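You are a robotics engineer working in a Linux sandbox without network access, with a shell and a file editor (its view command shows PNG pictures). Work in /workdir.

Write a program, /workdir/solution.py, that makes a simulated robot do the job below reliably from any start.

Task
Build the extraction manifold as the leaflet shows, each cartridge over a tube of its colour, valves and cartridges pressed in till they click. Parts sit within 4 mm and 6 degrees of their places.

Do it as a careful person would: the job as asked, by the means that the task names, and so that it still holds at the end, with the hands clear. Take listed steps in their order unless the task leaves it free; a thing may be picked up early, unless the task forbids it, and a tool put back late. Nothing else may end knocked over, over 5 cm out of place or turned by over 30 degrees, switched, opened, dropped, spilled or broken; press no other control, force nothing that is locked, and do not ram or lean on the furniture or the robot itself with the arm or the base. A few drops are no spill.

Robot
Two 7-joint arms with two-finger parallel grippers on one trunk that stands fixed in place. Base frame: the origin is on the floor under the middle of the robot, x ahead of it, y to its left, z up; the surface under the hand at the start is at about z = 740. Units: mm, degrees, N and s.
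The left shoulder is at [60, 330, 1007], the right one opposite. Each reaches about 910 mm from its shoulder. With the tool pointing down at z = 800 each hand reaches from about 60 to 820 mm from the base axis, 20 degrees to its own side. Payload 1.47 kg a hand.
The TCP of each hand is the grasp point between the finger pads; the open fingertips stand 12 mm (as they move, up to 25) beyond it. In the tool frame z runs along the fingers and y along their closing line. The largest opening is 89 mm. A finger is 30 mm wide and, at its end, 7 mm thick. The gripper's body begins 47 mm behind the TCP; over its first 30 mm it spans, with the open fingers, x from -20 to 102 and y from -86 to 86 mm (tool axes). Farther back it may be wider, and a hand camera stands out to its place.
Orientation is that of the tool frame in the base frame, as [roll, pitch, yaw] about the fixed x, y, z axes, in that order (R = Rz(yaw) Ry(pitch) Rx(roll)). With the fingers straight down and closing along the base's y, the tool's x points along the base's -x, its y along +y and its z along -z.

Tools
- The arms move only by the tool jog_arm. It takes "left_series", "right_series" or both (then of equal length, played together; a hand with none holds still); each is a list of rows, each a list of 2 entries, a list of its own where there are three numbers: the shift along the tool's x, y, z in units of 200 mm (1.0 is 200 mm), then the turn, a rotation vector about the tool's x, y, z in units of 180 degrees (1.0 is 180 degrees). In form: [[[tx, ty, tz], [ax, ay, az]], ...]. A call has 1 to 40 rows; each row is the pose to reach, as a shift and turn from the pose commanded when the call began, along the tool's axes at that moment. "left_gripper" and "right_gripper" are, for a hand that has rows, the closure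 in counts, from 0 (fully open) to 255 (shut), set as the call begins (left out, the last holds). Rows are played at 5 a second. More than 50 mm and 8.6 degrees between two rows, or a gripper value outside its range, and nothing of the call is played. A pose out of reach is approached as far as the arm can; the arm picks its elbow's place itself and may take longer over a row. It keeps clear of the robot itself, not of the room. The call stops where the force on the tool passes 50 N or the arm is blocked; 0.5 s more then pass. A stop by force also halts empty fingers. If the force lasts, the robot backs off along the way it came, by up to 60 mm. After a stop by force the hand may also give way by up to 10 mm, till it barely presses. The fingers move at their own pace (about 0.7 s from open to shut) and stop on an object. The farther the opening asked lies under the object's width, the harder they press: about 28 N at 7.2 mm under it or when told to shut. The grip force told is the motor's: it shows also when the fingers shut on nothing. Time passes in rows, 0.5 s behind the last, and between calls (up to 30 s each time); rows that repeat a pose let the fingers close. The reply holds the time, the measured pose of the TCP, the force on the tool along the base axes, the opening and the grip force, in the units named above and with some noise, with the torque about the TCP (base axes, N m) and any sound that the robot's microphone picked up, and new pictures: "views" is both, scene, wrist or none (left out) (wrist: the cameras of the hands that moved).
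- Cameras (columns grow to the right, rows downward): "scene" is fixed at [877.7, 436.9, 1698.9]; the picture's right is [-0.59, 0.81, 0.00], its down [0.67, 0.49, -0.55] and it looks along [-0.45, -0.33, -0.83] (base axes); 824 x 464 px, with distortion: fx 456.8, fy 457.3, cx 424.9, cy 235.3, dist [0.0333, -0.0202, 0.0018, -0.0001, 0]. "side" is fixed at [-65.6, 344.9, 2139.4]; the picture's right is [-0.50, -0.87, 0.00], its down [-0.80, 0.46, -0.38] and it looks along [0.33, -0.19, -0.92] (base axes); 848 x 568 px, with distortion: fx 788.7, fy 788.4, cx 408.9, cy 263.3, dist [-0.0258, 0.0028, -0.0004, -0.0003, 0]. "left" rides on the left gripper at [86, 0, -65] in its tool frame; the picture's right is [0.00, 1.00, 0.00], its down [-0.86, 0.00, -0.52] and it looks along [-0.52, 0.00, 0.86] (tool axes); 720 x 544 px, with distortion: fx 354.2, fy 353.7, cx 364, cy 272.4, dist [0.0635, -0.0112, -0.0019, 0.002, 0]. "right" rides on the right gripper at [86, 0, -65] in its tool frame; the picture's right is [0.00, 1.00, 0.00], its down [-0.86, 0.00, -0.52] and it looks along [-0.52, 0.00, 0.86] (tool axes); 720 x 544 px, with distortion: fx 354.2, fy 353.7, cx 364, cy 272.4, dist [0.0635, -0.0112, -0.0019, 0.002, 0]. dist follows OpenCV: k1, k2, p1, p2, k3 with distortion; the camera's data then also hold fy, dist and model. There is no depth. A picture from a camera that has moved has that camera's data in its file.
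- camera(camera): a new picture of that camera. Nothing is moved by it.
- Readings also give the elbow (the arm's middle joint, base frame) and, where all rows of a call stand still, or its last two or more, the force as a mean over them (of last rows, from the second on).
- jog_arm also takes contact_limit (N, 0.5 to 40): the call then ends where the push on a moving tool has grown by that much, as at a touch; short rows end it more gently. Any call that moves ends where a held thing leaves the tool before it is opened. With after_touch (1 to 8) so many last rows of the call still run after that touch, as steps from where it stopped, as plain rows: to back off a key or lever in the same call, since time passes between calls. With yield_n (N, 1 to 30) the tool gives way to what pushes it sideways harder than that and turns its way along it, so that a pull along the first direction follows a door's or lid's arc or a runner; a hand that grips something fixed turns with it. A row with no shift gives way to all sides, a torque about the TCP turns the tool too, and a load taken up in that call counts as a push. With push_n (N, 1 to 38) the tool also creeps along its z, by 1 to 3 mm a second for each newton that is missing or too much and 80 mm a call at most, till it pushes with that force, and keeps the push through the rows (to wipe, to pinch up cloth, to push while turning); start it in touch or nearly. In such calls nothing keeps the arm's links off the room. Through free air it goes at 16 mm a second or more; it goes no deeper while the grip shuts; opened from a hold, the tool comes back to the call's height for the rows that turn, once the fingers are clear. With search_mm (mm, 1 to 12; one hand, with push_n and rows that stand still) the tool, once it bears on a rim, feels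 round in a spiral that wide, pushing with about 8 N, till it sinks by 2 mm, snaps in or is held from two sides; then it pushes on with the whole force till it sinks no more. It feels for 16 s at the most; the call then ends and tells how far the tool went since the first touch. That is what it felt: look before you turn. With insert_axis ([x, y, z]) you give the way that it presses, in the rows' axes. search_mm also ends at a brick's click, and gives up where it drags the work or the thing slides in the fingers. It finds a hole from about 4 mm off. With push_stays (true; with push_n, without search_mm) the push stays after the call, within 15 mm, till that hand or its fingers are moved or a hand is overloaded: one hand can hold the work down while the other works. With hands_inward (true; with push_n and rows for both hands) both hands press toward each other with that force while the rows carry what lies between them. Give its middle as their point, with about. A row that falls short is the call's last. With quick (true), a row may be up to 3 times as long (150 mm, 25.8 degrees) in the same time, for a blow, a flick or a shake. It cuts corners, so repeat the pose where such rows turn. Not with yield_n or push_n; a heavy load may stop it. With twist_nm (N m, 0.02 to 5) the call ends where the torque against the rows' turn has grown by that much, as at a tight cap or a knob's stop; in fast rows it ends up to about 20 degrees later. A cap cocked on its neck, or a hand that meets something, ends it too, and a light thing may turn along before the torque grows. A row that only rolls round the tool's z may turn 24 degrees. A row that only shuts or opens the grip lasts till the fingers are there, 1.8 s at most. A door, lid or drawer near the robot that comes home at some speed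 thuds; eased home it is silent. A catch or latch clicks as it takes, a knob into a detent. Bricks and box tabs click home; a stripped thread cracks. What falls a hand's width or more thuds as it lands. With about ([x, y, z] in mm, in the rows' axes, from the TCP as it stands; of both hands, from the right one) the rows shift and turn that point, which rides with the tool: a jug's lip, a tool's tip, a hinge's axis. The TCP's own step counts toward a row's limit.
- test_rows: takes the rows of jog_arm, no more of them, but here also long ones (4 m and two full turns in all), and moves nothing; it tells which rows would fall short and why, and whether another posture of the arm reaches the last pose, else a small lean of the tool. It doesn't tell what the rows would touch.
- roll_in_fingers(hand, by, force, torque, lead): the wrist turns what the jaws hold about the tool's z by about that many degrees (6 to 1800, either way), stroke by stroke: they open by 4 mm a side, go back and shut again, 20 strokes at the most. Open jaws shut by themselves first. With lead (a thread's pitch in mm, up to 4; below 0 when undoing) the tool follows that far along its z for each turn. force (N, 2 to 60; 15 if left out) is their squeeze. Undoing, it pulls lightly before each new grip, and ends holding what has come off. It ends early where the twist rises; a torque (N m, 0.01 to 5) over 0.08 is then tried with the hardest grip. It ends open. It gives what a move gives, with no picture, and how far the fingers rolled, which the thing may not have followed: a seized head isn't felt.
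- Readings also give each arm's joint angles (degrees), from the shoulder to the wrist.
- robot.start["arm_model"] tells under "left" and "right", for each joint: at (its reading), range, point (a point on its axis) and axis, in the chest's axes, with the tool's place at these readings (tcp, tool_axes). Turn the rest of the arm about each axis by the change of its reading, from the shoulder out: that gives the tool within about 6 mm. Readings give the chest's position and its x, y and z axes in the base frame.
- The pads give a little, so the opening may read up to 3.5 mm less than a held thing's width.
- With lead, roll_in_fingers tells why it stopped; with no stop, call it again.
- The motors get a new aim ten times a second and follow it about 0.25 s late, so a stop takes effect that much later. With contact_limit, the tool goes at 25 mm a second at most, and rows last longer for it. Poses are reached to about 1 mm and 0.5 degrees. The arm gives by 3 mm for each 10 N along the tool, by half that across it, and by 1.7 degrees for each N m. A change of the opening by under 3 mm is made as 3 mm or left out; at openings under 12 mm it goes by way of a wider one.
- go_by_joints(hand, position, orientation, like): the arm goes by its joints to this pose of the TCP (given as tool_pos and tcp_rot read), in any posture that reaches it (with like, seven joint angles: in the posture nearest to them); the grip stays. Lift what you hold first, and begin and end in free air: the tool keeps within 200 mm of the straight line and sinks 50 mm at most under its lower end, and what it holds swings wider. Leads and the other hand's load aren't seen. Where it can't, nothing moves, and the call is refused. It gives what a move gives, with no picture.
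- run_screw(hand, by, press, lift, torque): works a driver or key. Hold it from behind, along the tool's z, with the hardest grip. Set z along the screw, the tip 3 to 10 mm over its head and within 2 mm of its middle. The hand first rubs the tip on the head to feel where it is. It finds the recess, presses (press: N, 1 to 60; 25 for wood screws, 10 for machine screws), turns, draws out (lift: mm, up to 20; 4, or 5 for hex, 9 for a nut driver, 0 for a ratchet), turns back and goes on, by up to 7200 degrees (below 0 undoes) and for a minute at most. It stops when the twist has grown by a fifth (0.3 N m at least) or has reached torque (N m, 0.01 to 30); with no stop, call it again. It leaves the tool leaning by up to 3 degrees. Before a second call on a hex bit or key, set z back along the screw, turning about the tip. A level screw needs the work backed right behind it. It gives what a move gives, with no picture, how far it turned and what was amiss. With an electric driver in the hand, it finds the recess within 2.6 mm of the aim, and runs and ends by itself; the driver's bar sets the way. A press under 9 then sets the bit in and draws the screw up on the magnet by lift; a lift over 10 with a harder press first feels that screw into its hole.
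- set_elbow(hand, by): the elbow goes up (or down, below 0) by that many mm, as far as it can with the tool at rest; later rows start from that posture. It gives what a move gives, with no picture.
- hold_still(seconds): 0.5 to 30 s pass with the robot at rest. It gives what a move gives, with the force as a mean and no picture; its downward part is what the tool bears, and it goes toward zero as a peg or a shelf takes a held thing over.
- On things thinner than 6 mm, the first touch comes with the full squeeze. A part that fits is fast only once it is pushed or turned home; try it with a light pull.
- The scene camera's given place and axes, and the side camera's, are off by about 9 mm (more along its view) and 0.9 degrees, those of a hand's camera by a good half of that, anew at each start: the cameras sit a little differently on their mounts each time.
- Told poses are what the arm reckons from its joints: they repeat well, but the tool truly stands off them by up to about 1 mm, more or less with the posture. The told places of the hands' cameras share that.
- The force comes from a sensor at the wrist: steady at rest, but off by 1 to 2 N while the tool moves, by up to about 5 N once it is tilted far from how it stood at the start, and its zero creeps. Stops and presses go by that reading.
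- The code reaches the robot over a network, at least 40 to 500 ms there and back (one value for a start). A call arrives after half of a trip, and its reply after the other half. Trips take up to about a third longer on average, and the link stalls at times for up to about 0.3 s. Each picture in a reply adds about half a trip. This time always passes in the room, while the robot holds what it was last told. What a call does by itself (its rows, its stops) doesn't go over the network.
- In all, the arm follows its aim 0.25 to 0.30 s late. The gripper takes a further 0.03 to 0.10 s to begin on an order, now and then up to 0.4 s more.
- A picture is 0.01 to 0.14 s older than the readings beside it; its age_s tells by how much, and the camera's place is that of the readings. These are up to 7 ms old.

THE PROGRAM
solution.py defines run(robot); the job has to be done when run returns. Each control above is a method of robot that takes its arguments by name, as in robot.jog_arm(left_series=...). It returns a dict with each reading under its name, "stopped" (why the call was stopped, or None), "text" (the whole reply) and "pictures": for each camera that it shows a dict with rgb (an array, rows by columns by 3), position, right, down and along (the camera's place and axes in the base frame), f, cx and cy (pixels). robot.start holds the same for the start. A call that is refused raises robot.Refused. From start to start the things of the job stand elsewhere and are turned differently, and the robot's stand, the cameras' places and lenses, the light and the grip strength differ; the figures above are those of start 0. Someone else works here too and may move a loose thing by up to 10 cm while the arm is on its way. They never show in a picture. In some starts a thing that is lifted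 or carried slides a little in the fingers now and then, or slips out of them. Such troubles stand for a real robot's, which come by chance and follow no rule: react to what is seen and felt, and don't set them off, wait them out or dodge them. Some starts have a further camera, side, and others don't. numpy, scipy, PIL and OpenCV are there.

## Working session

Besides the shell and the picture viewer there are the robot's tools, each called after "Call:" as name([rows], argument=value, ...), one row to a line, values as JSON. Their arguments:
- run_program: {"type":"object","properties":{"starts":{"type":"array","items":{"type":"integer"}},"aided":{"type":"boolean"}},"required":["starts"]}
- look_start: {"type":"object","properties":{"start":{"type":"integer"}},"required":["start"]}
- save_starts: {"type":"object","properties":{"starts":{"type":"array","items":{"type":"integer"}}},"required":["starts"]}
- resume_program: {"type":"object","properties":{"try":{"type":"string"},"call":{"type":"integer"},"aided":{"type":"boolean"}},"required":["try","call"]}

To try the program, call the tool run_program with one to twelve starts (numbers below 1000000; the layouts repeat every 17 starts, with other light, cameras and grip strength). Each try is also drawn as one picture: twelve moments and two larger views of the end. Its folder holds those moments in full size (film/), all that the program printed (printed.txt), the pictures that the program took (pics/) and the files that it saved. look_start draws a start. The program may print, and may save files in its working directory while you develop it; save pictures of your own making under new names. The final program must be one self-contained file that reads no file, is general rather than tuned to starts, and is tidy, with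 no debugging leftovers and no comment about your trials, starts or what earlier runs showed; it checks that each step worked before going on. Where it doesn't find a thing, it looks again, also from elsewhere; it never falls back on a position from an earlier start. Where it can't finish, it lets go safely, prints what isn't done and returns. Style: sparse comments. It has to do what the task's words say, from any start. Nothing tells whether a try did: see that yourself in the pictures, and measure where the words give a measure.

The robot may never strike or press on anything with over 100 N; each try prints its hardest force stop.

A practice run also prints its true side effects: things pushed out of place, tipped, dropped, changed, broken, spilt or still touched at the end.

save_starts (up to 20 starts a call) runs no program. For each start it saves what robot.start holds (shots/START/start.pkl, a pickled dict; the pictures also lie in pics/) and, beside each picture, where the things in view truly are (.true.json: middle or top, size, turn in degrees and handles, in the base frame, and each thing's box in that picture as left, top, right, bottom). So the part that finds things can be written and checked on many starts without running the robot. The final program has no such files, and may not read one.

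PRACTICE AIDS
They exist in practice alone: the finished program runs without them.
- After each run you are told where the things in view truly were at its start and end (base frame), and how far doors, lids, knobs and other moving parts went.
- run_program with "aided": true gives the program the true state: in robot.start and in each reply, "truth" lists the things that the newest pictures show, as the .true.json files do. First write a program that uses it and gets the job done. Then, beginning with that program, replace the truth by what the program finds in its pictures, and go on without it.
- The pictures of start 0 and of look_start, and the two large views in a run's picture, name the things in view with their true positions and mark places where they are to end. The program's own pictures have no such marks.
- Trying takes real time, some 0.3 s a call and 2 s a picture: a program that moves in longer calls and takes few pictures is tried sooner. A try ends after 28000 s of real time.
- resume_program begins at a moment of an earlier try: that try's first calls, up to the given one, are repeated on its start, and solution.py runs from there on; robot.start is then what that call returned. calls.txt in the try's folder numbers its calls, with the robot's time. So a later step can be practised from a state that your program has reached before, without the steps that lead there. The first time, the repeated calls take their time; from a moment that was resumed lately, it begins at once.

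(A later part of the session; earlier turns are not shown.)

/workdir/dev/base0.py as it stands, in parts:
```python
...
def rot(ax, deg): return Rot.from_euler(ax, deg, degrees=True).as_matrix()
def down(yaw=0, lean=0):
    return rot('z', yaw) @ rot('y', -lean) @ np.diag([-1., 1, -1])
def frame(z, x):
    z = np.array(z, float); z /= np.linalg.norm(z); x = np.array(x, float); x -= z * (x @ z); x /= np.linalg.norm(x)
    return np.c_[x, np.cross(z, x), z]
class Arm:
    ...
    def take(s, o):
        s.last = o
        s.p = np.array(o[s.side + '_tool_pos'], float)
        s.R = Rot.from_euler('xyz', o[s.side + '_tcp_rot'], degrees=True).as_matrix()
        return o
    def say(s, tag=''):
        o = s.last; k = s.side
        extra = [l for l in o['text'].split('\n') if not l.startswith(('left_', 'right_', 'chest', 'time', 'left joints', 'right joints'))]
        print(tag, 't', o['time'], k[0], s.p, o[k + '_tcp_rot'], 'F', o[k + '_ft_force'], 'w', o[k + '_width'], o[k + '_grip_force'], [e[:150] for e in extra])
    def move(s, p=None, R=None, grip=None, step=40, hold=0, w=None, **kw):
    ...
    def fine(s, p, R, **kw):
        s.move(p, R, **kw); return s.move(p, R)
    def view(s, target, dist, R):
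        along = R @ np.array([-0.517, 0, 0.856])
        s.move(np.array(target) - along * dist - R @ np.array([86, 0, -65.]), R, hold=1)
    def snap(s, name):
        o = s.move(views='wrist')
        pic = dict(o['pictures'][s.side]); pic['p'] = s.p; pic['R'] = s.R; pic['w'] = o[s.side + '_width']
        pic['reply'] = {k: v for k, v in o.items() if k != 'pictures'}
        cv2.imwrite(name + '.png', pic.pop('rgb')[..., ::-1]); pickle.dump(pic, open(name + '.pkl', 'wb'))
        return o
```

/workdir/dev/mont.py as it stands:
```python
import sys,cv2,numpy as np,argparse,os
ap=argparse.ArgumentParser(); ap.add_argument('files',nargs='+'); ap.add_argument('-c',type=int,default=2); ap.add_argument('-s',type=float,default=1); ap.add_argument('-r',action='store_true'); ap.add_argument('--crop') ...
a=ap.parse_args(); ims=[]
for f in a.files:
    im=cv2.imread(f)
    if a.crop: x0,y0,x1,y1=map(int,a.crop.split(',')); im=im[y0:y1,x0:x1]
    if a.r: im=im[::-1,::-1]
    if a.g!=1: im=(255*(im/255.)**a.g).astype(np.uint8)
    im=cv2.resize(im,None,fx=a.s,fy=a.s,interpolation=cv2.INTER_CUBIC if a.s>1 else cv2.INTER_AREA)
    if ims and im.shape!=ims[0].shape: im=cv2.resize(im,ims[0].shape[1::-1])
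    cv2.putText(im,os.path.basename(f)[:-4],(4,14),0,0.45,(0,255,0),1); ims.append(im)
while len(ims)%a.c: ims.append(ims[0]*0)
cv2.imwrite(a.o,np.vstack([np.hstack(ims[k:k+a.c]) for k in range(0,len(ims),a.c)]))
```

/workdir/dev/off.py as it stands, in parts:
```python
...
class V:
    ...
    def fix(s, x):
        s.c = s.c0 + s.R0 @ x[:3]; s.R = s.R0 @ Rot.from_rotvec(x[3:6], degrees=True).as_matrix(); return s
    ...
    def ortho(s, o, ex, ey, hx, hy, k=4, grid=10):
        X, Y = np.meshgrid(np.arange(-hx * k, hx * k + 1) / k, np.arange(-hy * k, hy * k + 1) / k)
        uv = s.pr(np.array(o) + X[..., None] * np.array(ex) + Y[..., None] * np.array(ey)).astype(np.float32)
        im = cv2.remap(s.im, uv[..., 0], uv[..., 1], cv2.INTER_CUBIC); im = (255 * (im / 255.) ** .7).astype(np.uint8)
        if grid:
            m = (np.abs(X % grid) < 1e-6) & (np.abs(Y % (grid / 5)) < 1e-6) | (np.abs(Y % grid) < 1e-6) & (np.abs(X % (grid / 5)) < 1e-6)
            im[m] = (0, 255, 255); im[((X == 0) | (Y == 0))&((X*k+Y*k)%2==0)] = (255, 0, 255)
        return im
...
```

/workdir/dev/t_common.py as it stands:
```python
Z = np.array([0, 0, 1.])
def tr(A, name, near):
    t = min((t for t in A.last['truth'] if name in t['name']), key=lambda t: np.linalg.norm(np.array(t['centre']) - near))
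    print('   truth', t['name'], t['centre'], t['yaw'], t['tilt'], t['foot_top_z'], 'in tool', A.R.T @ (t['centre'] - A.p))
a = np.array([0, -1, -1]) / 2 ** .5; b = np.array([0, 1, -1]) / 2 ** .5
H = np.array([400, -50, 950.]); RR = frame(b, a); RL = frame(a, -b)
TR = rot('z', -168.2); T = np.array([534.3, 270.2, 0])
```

View /workdir/tmp/m.png

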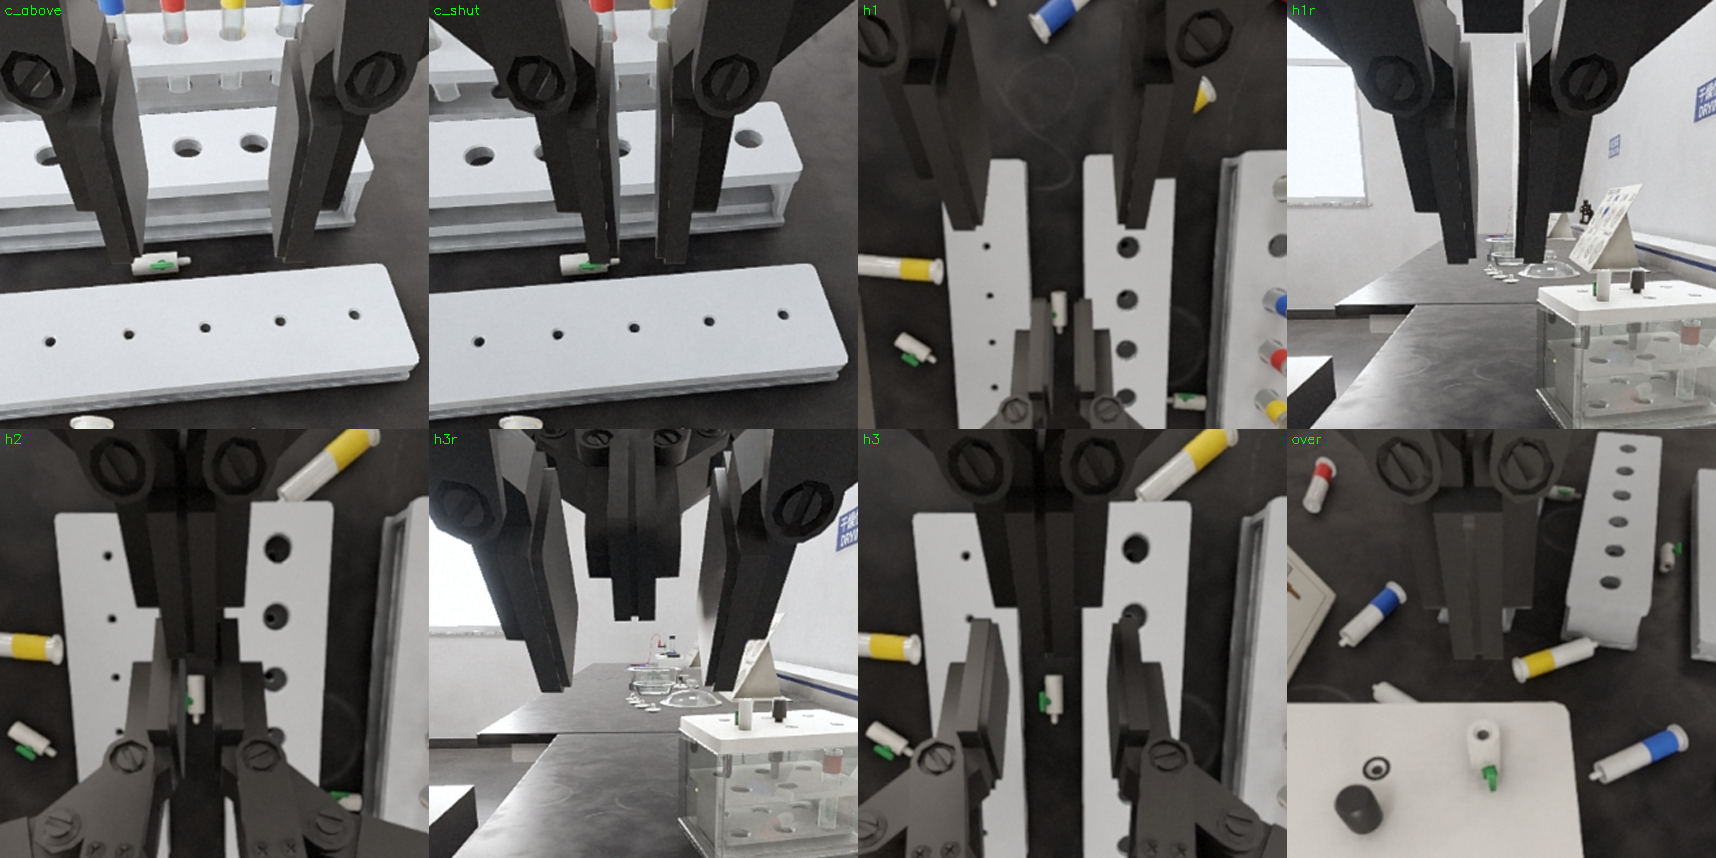

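```bash
cd /workdir
cat > dev/kin.py <<'EOF'
UP = np.array([0.0, 0.0, 1.0])


def unit(v):
    v = np.asarray(v, float)
    return v / np.linalg.norm(v, axis=-1, keepdims=True)


def cross(a, b):
    return a[..., [1, 2, 0]] * b[..., [2, 0, 1]] - a[..., [2, 0, 1]] * b[..., [1, 2, 0]]


def turn(axis, degrees):
    return cv2.Rodrigues(np.asarray(axis, float) * np.radians(degrees))[0]


def rotvec(R):
    return Rotation.from_matrix(R).as_rotvec(degrees=True)


def wrap(degrees):
    return (degrees + 180.0) % 360.0 - 180.0


def heading(v):
    return np.degrees(np.arctan2(v[1], v[0]))


class Chain:
    """Kinematics of one arm."""

    def __init__(self, model, chest, side):
        self.at = np.array(model["at"])
        self.limits = np.array(model["range"])
        self.points = np.array(model["point"]) + chest
        self.axes = unit(model["axis"])
        self.tcp = np.array(model["tcp"]) + chest
        self.tool = Rotation.from_matrix(np.array(model["tool_axes"]).T).as_matrix()
        self.shoulder = self.points[0]

    def forward(self, q):
        R, t = np.eye(3), np.zeros(3)
        points, axes = np.zeros((7, 3)), np.zeros((7, 3))
        for i in range(7):
            points[i], axes[i] = R @ self.points[i] + t, R @ self.axes[i]
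            R = R @ turn(self.axes[i], q[i] - self.at[i])
            t = points[i] - R @ self.points[i]
        return R @ self.tcp + t, R @ self.tool, points, axes

    def solve(self, p, R, q, free=(0, 1, 3, 4, 5, 6)):
        q, free = np.array(q, float), list(free)
        for _ in range(30):
            at, tool, points, axes = self.forward(q)
            error = np.r_[p - at, 200 * np.radians(rotvec(R @ tool.T))]
            if np.linalg.norm(error) < 0.05:
                q[6] = wrap(q[6])
                return q
            J = np.c_[cross(axes, at - points), 200 * axes][free].T
            step = np.degrees(J.T @ np.linalg.solve(J @ J.T + 25 * np.eye(6), error))
            q[free] += step * min(1.0, 30 / np.abs(step).max())
        return None

    def margin(self, q):
        return np.minimum(q - self.limits[:, 0], self.limits[:, 1] - q).min()

    def postures(self, p, R):
        """Elbow-up joint solutions, the most upright first."""
        wrist = p - 250 * R[:, 2] - self.shoulder
        reach = np.hypot(*wrist[:2])
        for swivel in (0, 25, -25, 50, -50):
            q = np.array([heading(wrist) * self.axes[0, 2] - swivel, (reach - 480) / 4.5, swivel,
                          np.clip(225 - reach / 4, 45, 170), 0, 70, 0])
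            twist = self.forward(q)[1].T @ R
            q[6] = np.degrees(np.arctan2(twist[1, 0] - twist[0, 1], twist[0, 0] + twist[1, 1])) * \
                np.sign(self.axes[6] @ self.tool[:, 2])
            q = self.solve(p, R, q)
            if q is not None and self.margin(q) > 6 and q[3] > 28:
                yield q
EOF
cat > tmp/a.py <<'EOF'
import sys,time; sys.path.insert(0,'dev')
exec(open('dev/base0.py').read()); Rotation=Rot; exec(open('dev/kin.py').read())
s=pickle.load(open('shots/0/start.pkl','rb'))
C={k:Chain(s['arm_model'][k],np.array(s['chest position']),k) for k in('left','right')}
print(C['right'].forward([85.7, -34.5, -59.3, 147.9, 21.2, 30.9, 99.3])[0])
t=time.time()
for r in (150,190,250,400,600,680,700,715): print(r,next(C['right'].postures(np.array([60+r,-330,766.]),down(90)),None))
print(time.time()-t)
for y in range(0,360,45): print(y,next(C['right'].postures(np.array([245,-47,766.]),down(y)),None),next(C['left'].postures(np.array([534,270,900.]),down(y)),None))
for H in ([400,-50,950.],[480,-100,900.]):
  for ang in (0,20,30,45):
    a=rot('x',-ang)@[0,0,-1]; b=rot('x',-ang)@[0,1,0]
    print(ang,next(C['right'].postures(H-20*b,frame(b,a)),None),next(C['left'].postures(H-40*a,frame(a,-b)),None))
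EOF
python3 tmp/a.py
```

```text
[400.4  -64.44 965.24]
150 None
190 None
250 [ -0.01 -14.48   0.   173.21  -0.    21.27  89.99]
400 [ -0.01  10.2    0.   143.66  -0.    26.14  89.99]
600 [-0.01 39.47  0.   95.46 -0.   45.07 89.99]
680 [-0.01 55.93  0.   65.91 -0.   58.16 89.99]
700 [-0.01 61.99  0.   54.84 -0.   63.17 89.99]
715 [-0.01 68.44  0.   42.99 -0.   68.56 89.99]
0.01947617530822754
0 [  56.85    1.17    0.    156.14   -0.     22.69 -123.16] [ -41.23    9.08   50.    121.33   -8.69   53.12 -166.33]
45 [  56.84    1.17    0.    156.14   -0.     22.69 -168.17] [   7.21    5.93    0.    121.45   -0.     52.63 -127.78]
90 [ 56.83   1.18   0.   156.14  -0.    22.69 146.83] [  7.21   5.93   0.   121.44  -0.    52.63 -82.78]
135 [ 56.83   1.18   0.   156.12  -0.    22.69 101.83] [  7.2    5.93   0.   121.45  -0.    52.63 -37.79]
180 [ 56.84   1.19   0.   156.12  -0.    22.69  56.84] [  7.2    5.92   0.   121.45  -0.    52.63   7.21]
225 [ 56.85   1.19   0.   156.12  -0.    22.69  11.85] [  7.2    5.92   0.   121.45  -0.    52.63  52.21]
270 [ 56.85   1.18   0.   156.13  -0.    22.69 -33.15] [  7.21   5.92   0.   121.46  -0.    52.63  97.22]
315 [ 56.85   1.17   0.   156.14  -0.    22.69 -78.15] [  7.21   5.92   0.   121.46  -0.    52.63 142.22]
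0 [  2.47   6.79   0.   147.14  92.21  88.92  26.05] [ 48.18   6.84   0.   104.91  -0.    68.25 -41.81]
20 [  9.51  -7.94   0.   147.66  83.67  68.82  43.14] [ 41.82  -4.22   0.   122.98  19.64  49.3  -59.49]
30 [ 14.37 -12.56   0.   146.54  75.91  59.88  53.68] [ 39.17  -7.56   0.   129.76  34.47  43.21 -73.32]
45 [ 21.83 -15.95   0.   143.76  58.8   50.12  72.89] [ 34.99  -9.61   0.   136.52  60.94  41.5  -98.71]
0 [ -5.41  26.04   0.   129.13  85.08  92.27  24.73] [ 45.67  26.75   0.    85.55  -0.    67.7  -44.32]
20 [  0.    12.09   0.   132.53  78.1   73.81  37.07] [ 40.32  15.97   0.   106.2   21.04  46.56 -62.71]
30 [  4.02   6.84   0.   133.03  72.29  65.08  45.14] [ 38.26  13.24   0.   113.    37.28  40.39 -77.77]
45 [ 10.84   1.63   0.   132.6   59.2   53.95  60.51] [  34.79   12.05    0.    118.99   65.18   39.76 -104.46]
```

```bash
cd /workdir; cat > dev/t_go.py <<'EOF'
Rotation = Rot
def go(A, p, R, **kw):
    if not hasattr(A, 'ch'): A.ch = Chain(A.r.start['arm_model'][A.side], np.array(A.r.start['chest position']), A.side)
    q = next(A.ch.postures(np.array(p, float), R)); t0 = A.last['time']
    o = A.take(A.r.go_by_joints(hand=A.side, position=list(map(float, p)), orientation=list(Rot.from_matrix(R).as_euler('xyz', degrees=True)), like=list(q)))
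    print('go', A.side, A.p - p, np.array(o[A.side + '_joint angles']) - q, round(o['time'] - t0, 1), o['stopped'])
EOF
cat dev/base0.py dev/kin.py dev/t_go.py dev/t_common.py > solution.py; cat >> solution.py <<'EOF'
def run(robot):
    L = Arm(robot, 'left'); R = Arm(robot, 'right')
    go(L, [400, 280, 1020], down(90)); L.move(w=34)
    v = np.array([256, -48, 0]) + 11 * rot('z', 175)[:, 0]
    go(R, v + Z * 900, down(-5))
    R.move(v + Z * 830, down(-5), w=34); R.snap('c_above'); R.fine(v + Z * 766.5, down(-5))
    R.move(w=8, hold=3); R.say('cart'); R.snap('c_shut'); tr(R, 'cartridge', R.p)
    R.move(v + Z * 900, down(-5))
    go(R, H - 17.5 * b, RR); tr(R, 'cartridge', R.p)
    go(L, H - a * 100, RL); L.snap('h1'); R.snap('h1r')
    L.fine(H - a * (15 + 3 + 25.3), RL); L.say()
    L.move(grip=255, hold=3); L.say('L shut'); L.snap('h2'); tr(L, 'cartridge', L.p)
    R.move(w=32, hold=3); R.snap('h3r'); L.snap('h3'); L.say('R open'); tr(L, 'cartridge', L.p)
    R.move(H - 60 * b); go(R, [400, -350, 1000], down(90))
    port = T + TR @ [46, 24, 0]
    go(L, port + Z * 1000, down(281.8)); tr(L, 'cartridge', L.p)
    L.fine(port + Z * 972, down(281.8)); L.snap('over'); tr(L, 'cartridge', L.p); print(port)
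EOF
```

```text
(no output)
```

Call:
resume_program(try="008_start0", call=94, aided=true)

```text
start 0: the program ran to its end; ended at 222 s after 27 calls; force stops 0; side effects: vac cartridge1 is still touched; picture: runs/010_start0/film.png
truly, at the start (base frame, mm): manifold tank middle [531.0, 285.0, 796.0], turned -168.0 degrees; collection rack middle [472.0, 479.0, 788.0], turned -167.0 degrees; manifold lid middle [319.0, 297.0, 770.0], turned 115.0 degrees; red collection tube middle [555.0, -110.0, 787.0], turned 90.0 degrees; yellow collection tube middle [555.0, 10.0, 787.0], turned 90.0 degrees; blue collection tube middle [555.0, -190.0, 787.0], turned 90.0 degrees; red collection tube middle [555.0, -30.0, 787.0], turned 90.0 degrees; yellow collection tube middle [555.0, -150.0, 787.0], turned 90.0 degrees; blue collection tube middle [555.0, -70.0, 787.0], turned 90.0 degrees; slip valve middle [502.0, -168.0, 748.0], turned -95.0 degrees; slip valve middle [340.0, 156.0, 748.0], turned 22.0 degrees; slip valve middle [389.0, -88.0, 748.0], turned 0.0 degrees; slip valve middle [266.0, -121.0, 748.0], turned 54.0 degrees; slip valve middle [492.0, 150.0, 748.0], turned -24.0 degrees; slip valve middle [438.0, -270.0, 748.0], turned -109.0 degrees; red sorbent cartridge middle [581.0, 137.0, 749.0], turned -25.0 degrees
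truly, at the end (base frame, mm): manifold tank middle [531.0, 285.0, 796.0], turned -168.0 degrees; collection rack middle [533.0, 269.0, 799.0], turned -168.0 degrees; manifold lid middle [535.0, 270.0, 857.0], turned 12.0 degrees; red collection tube middle [555.0, -110.0, 787.0], turned 90.0 degrees; yellow collection tube middle [555.0, 10.0, 787.0], turned 90.0 degrees; blue collection tube middle [555.0, -190.0, 787.0], turned 90.0 degrees; yellow collection tube middle [555.0, -150.0, 787.0], turned 90.0 degrees; blue collection tube middle [555.0, -70.0, 787.0], turned 90.0 degrees; slip valve middle [502.0, -168.0, 748.0], turned -95.0 degrees; slip valve middle [340.0, 156.0, 748.0], turned 22.0 degrees; slip valve middle [389.0, -88.0, 748.0], turned 0.0 degrees; slip valve middle [266.0, -121.0, 748.0], turned 54.0 degrees; slip valve middle [492.0, 150.0, 748.0], turned -24.0 degrees; slip valve middle [493.0, 241.0, 875.0], turned -153.0 degrees; red sorbent cartridge middle [581.0, 137.0, 749.0], turned -25.0 degrees; yellow sorbent cartridge middle [494.0, 237.0, 939.0], turned 101.0 degrees
go left [0.1 0.  0. ] [ 0.94  0.06 -1.   -0.   -0.1   0.03 -0.07] 4.9 None
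go right [ 0.26  0.14 -0.4 ] [-0.14  0.02  0.2   0.11 -0.2  -0.23  0.27] 11.5 None
cart t 189.0 r [245.6 -47.  766.8] [-179.9, 0.0, 174.9] F [0.1, 0.0, 0.1] w 15.6 20.2 []
   truth yellow sorbent cartridge [257.0, -48.0, 749.0] -180.0 88 [737.0, 760.0] in tool [-11.45  -0.05  17.8 ]
go right [-0.1   0.07  0.23] [-2.78 -0.26  2.7   0.13  0.77  0.29 -0.42] 4.8 None
   truth yellow sorbent cartridge [400.0, -42.0, 957.0] -90.0 43 [924.0, 991.0] in tool [-10.39  -0.04  18.31]
go left [-0.3  -0.51  0.49] [-0.59  0.02  0.7  -0.07  0.06  0.09  0.3 ] 21.4 None
 t 203.0 l [400.  -19.4 980.3] [179.9, -45.0, -90.2] F [-0.2, 1.5, -2.3] w 33.5 0.1 []
L shut t 205.0 l [400.2 -19.3 980.3] [-180.0, -45.0, -89.7] F [1.6, 1.6, -2.0] w 19.2 27.9 []
   truth red sorbent cartridge [581.0, 137.0, 749.0] -25.0 88 [738.0, 760.0] in tool [-273.47 -181.62   53.63]
R open t 210.0 l [399.9 -19.5 980.3] [179.9, -45.0, -89.7] F [-0.5, 1.3, -2.1] w 19.2 28.2 []
   truth red sorbent cartridge [581.0, 137.0, 749.0] -25.0 88 [738.0, 760.0] in tool [-273.54 -182.01   53.25]
go right [-0.1 -0.9  0.8] [-1.02 -0.04  0.6  -0.12  0.6   0.16 -0.62] 2.0 None
go left [ 0.32  0.2  -0.4 ] [-4.65  0.24  4.5  -0.16  0.4   0.12 -0.16] 8.4 None
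   truth red sorbent cartridge [581.0, 137.0, 749.0] -25.0 88 [738.0, 760.0] in tool [-117.05   64.35  250.08]
   truth red sorbent cartridge [581.0, 137.0, 749.0] -25.0 88 [738.0, 760.0] in tool [-116.32   64.54  222.2 ]
[494.18 237.3    0.  ]
```

```bash
cd /workdir; D=$(ls -d runs/* | tail -1); echo $D; tail -1 $D/calls.txt;  python3 dev/mont.py -r -c 4 -s 1.3 --crop 200,190,530,520 -g 0.8 $D/c_above.png $D/c_shut.png $D/h1.png $D/h1r.png $D/h2.png $D/h3r.png $D/h3.png $D/over.png
```

```text
runs/010_start0
121 221.4 s jog_arm
```

View /workdir/tmp/m.png

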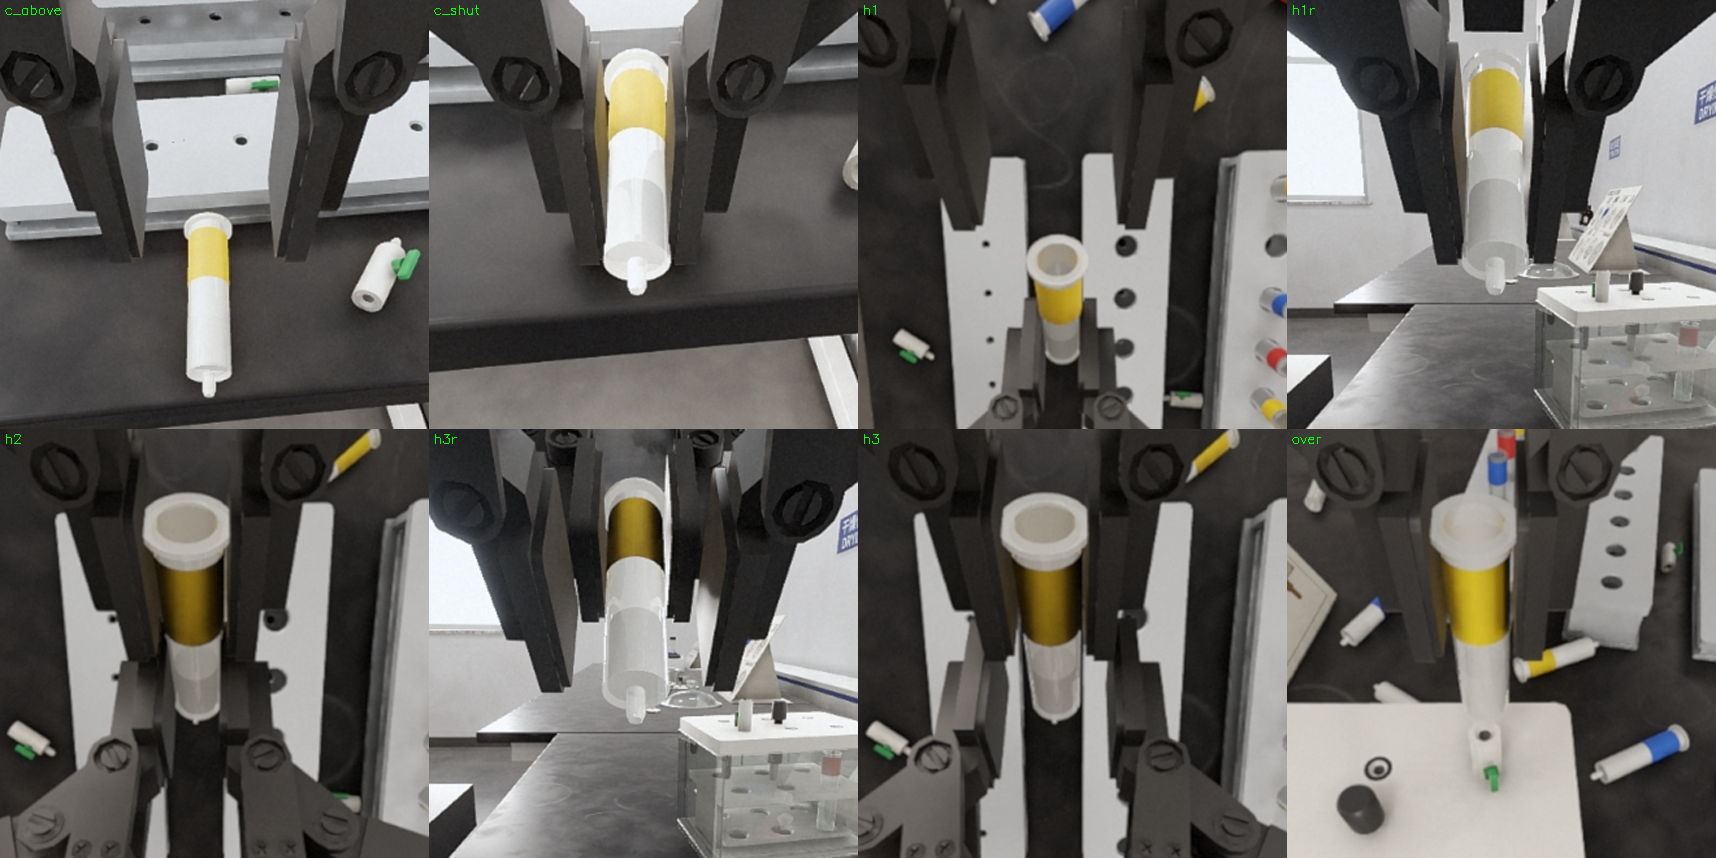

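```bash
cd /workdir
cat dev/base0.py dev/kin.py dev/t_go.py dev/t_common.py > solution.py; cat >> solution.py <<'EOF'
def run(robot):
    L = Arm(robot, 'left'); R = Arm(robot, 'right')
    port = T + TR @ [46, 24, 0]; D = down(281.8); base = port + D @ [1.0, 0, 0]
    L.fine(base + Z * 967, D); L.move(base + Z * 950, D, step=1, contact_limit=2); L.say('touch')
    for f in (8, 16, 24, 32):
        L.move(hold=8, push_n=f, yield_n=2, push_stays=True); L.say('push %d' % f); print(L.last['left_wrist_torque'])
        if 'snap' in L.last['text']: break
    L.snap('pushed')
    L.move(L.p + Z * 5, step=1, contact_limit=4); L.say('pull')
    L.move(w=32, hold=2); L.move(port + Z * 995, D); L.snap('after')
    L.move(port + Z * 995 + D @ [8, 0, 0], grip=255, hold=2); L.move(L.p - Z * 20, step=1, contact_limit=3); L.say('top')
    L.move(hold=12, push_n=38); L.say('38'); L.move(L.p + Z * 20); L.snap('after2')
    L.view(T + Z * 900, 200, down(281.8, 20)); L.snap('side')
EOF
```

```text
(no output)
```

Call:
resume_program(try="010_start0", call=121, aided=true)

```text
start 0: the program ran to its end; ended at 255 s after 18 calls; force stops 0; side effects: none; picture: runs/011_start0/film.png
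truly, at the start (base frame, mm): manifold tank middle [531.0, 285.0, 796.0], turned -168.0 degrees; collection rack middle [472.0, 479.0, 788.0], turned -167.0 degrees; manifold lid middle [319.0, 297.0, 770.0], turned 115.0 degrees; red collection tube middle [555.0, -110.0, 787.0], turned 90.0 degrees; yellow collection tube middle [555.0, 10.0, 787.0], turned 90.0 degrees; blue collection tube middle [555.0, -190.0, 787.0], turned 90.0 degrees; red collection tube middle [555.0, -30.0, 787.0], turned 90.0 degrees; yellow collection tube middle [555.0, -150.0, 787.0], turned 90.0 degrees; blue collection tube middle [555.0, -70.0, 787.0], turned 90.0 degrees; slip valve middle [502.0, -168.0, 748.0], turned -95.0 degrees; slip valve middle [340.0, 156.0, 748.0], turned 22.0 degrees; slip valve middle [389.0, -88.0, 748.0], turned 0.0 degrees; slip valve middle [266.0, -121.0, 748.0], turned 54.0 degrees; slip valve middle [492.0, 150.0, 748.0], turned -24.0 degrees; slip valve middle [438.0, -270.0, 748.0], turned -109.0 degrees; red sorbent cartridge middle [581.0, 137.0, 749.0], turned -25.0 degrees
truly, at the end (base frame, mm): manifold tank middle [531.0, 285.0, 796.0], turned -168.0 degrees; collection rack middle [533.0, 269.0, 799.0], turned -168.0 degrees; manifold lid middle [534.0, 270.0, 858.0], turned 12.0 degrees; red collection tube middle [555.0, -110.0, 787.0], turned 90.0 degrees; yellow collection tube middle [555.0, 10.0, 787.0], turned 90.0 degrees; blue collection tube middle [555.0, -190.0, 787.0], turned 90.0 degrees; yellow collection tube middle [555.0, -150.0, 787.0], turned 90.0 degrees; blue collection tube middle [555.0, -70.0, 787.0], turned 90.0 degrees; slip valve middle [502.0, -168.0, 748.0], turned -95.0 degrees; slip valve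 middle [340.0, 156.0, 748.0], turned 22.0 degrees; slip valve middle [389.0, -88.0, 748.0], turned 0.0 degrees; slip valve middle [266.0, -121.0, 748.0], turned 54.0 degrees; slip valve middle [492.0, 150.0, 748.0], turned -24.0 degrees; slip valve middle [493.0, 242.0, 875.0], turned -154.0 degrees; red sorbent cartridge middle [581.0, 137.0, 749.0], turned -25.0 degrees; yellow sorbent cartridge middle [497.0, 244.0, 921.0], turned 101.0 degrees
touch t 225.8 l [493.4 238.  961. ] [179.8, 0.3, 101.8] F [0.5, -0.5, 0.0] w 19.2 28.0 ["stopped in row 8 (left hand): the force on the tool changed by as much as was asked; the commanded pose now lies on the row's line, as far along as th"]
push 8 t 228.4 l [494.7 238.1 959.5] [-179.9, 0.2, 101.8] F [-0.6, -0.1, 7.3] w 19.2 28.0 []
[0.05, 0.06, 0.01]
push 16 t 231.0 l [495.7 237.5 958. ] [179.8, 0.3, 101.9] F [-1.0, 0.4, 16.0] w 19.2 27.8 []
[0.05, 0.18, 0.0]
push 24 t 233.6 l [497.6 237.7 952.5] [179.3, 0.3, 101.9] F [-0.2, 0.4, 23.3] w 19.2 27.9 ['heard: snap']
[0.09, 0.14, 0.0]
pull t 236.5 l [497.1 238.2 952.5] [179.2, 0.5, 101.8] F [1.8, -0.6, 16.5] w 19.2 28.1 []
top t 246.5 l [492.6 244.6 981.9] [-178.8, -0.3, 101.4] F [0.3, -0.3, 1.1] w 0.0 22.2 ["stopped in row 18 (left hand): the force on the tool changed by as much as was asked; the commanded pose now lies on the row's line, as far along as t"]
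38 t 249.9 l [500.7 244.3 980.4] [179.0, 0.6, 101.5] F [1.1, 2.2, 37.7] w 0.0 22.0 []
```

```bash
cd /workdir; D=runs/011_start0; python3 dev/mont.py -r -c 4 -s 1.2 --crop 180,60,550,500 -g 0.9 $D/pushed.png $D/after.png $D/after2.png $D/side.png
```

```text
(no output)
```

View /workdir/tmp/m.png

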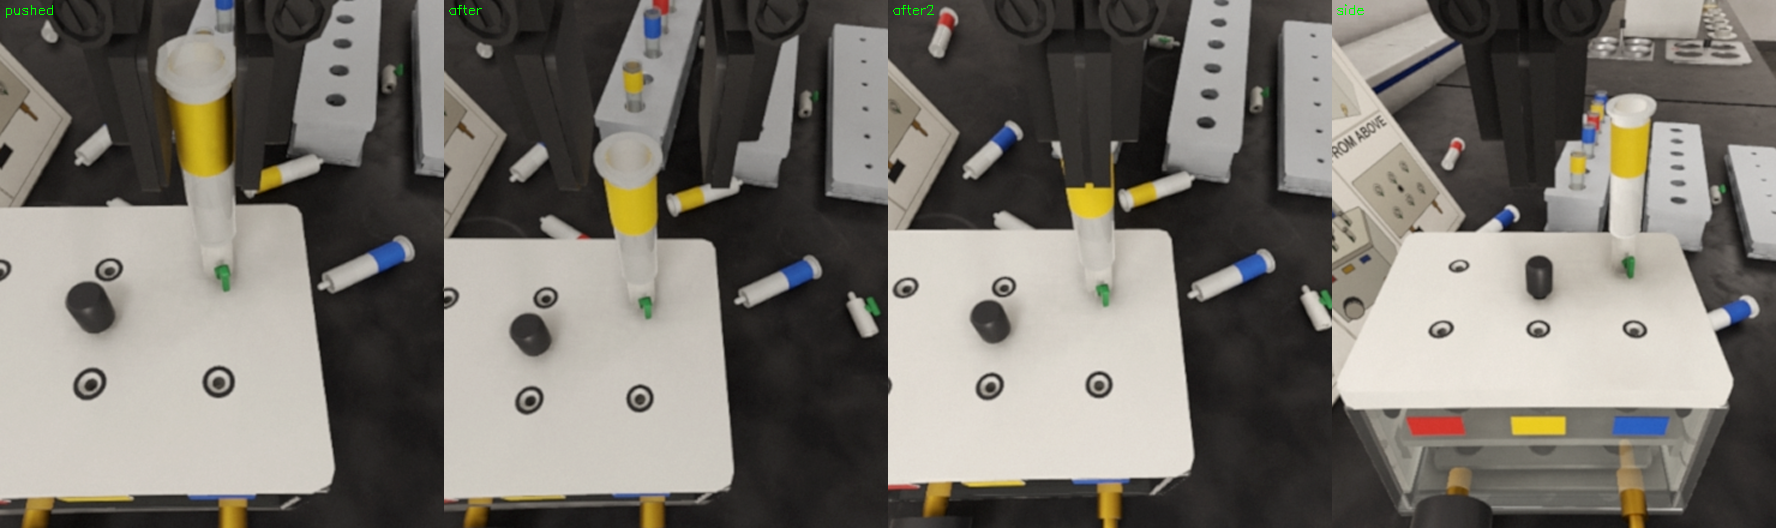

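```bash
cd /workdir
cat > tmp/a.py <<'EOF'
import sys; sys.path.insert(0,'dev')
from off import *
xl=np.load('tmp/calL.npy'); xr=np.load('tmp/calR.npy')
def Rpose(v):
    r=v.d['reply']; return np.array(r['right_tool_pos']),Rot.from_euler('xyz',r['right_tcp_rot'],degrees=True).as_matrix()
ims=[]
v=V('runs/004_start0/H0').fix(xl); p,R=Rpose(v); ims.append(v.ortho(p+R@[-10,0,-30],R[:,1],R[:,2],70,70,k=4))
v=V('runs/004_start0/H2').fix(xl); p,R=Rpose(v); ims.append(v.ortho(p+R@[-10,0,-30],R[:,1],R[:,2],70,70,k=4))
v=V('runs/004_start0/H7').fix(xl); p,R=Rpose(v); print(R.T@(v.c-p)); ims.append(v.ortho(p+R@[30,0,-100],R[:,0],R[:,2],140,140,k=2,grid=20))
v=V('runs/004_start0/H6').fix(xl); p,R=Rpose(v); print(R.T@(v.c-p)); ims.append(v.ortho(p+R@[-30,0,-100],R[:,1],R[:,2],140,140,k=2,grid=20))
v=V('runs/004_start0/H4').fix(xl); p,R=Rpose(v); print(R.T@(v.c-p)); ims.append(v.ortho(p+R@[0,-20,-30],R[:,0],R[:,2],70,70,k=4))
v=V('runs/004_start0/H1').fix(xr); p,R=Rpose(v); ims.append(v.ortho(p+R@[12,0,0],R[:,1],R[:,2],40,40,k=7))
cv2.imwrite('tmp/m.png',np.vstack([np.hstack(ims[:3]),np.hstack(ims[3:])]))
EOF
python3 tmp/a.py
```

```text
[ 102.04 -202.73   44.3 ]
[-202.26 -103.5    42.72]
[-125.4   -94.35   22.14]
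```

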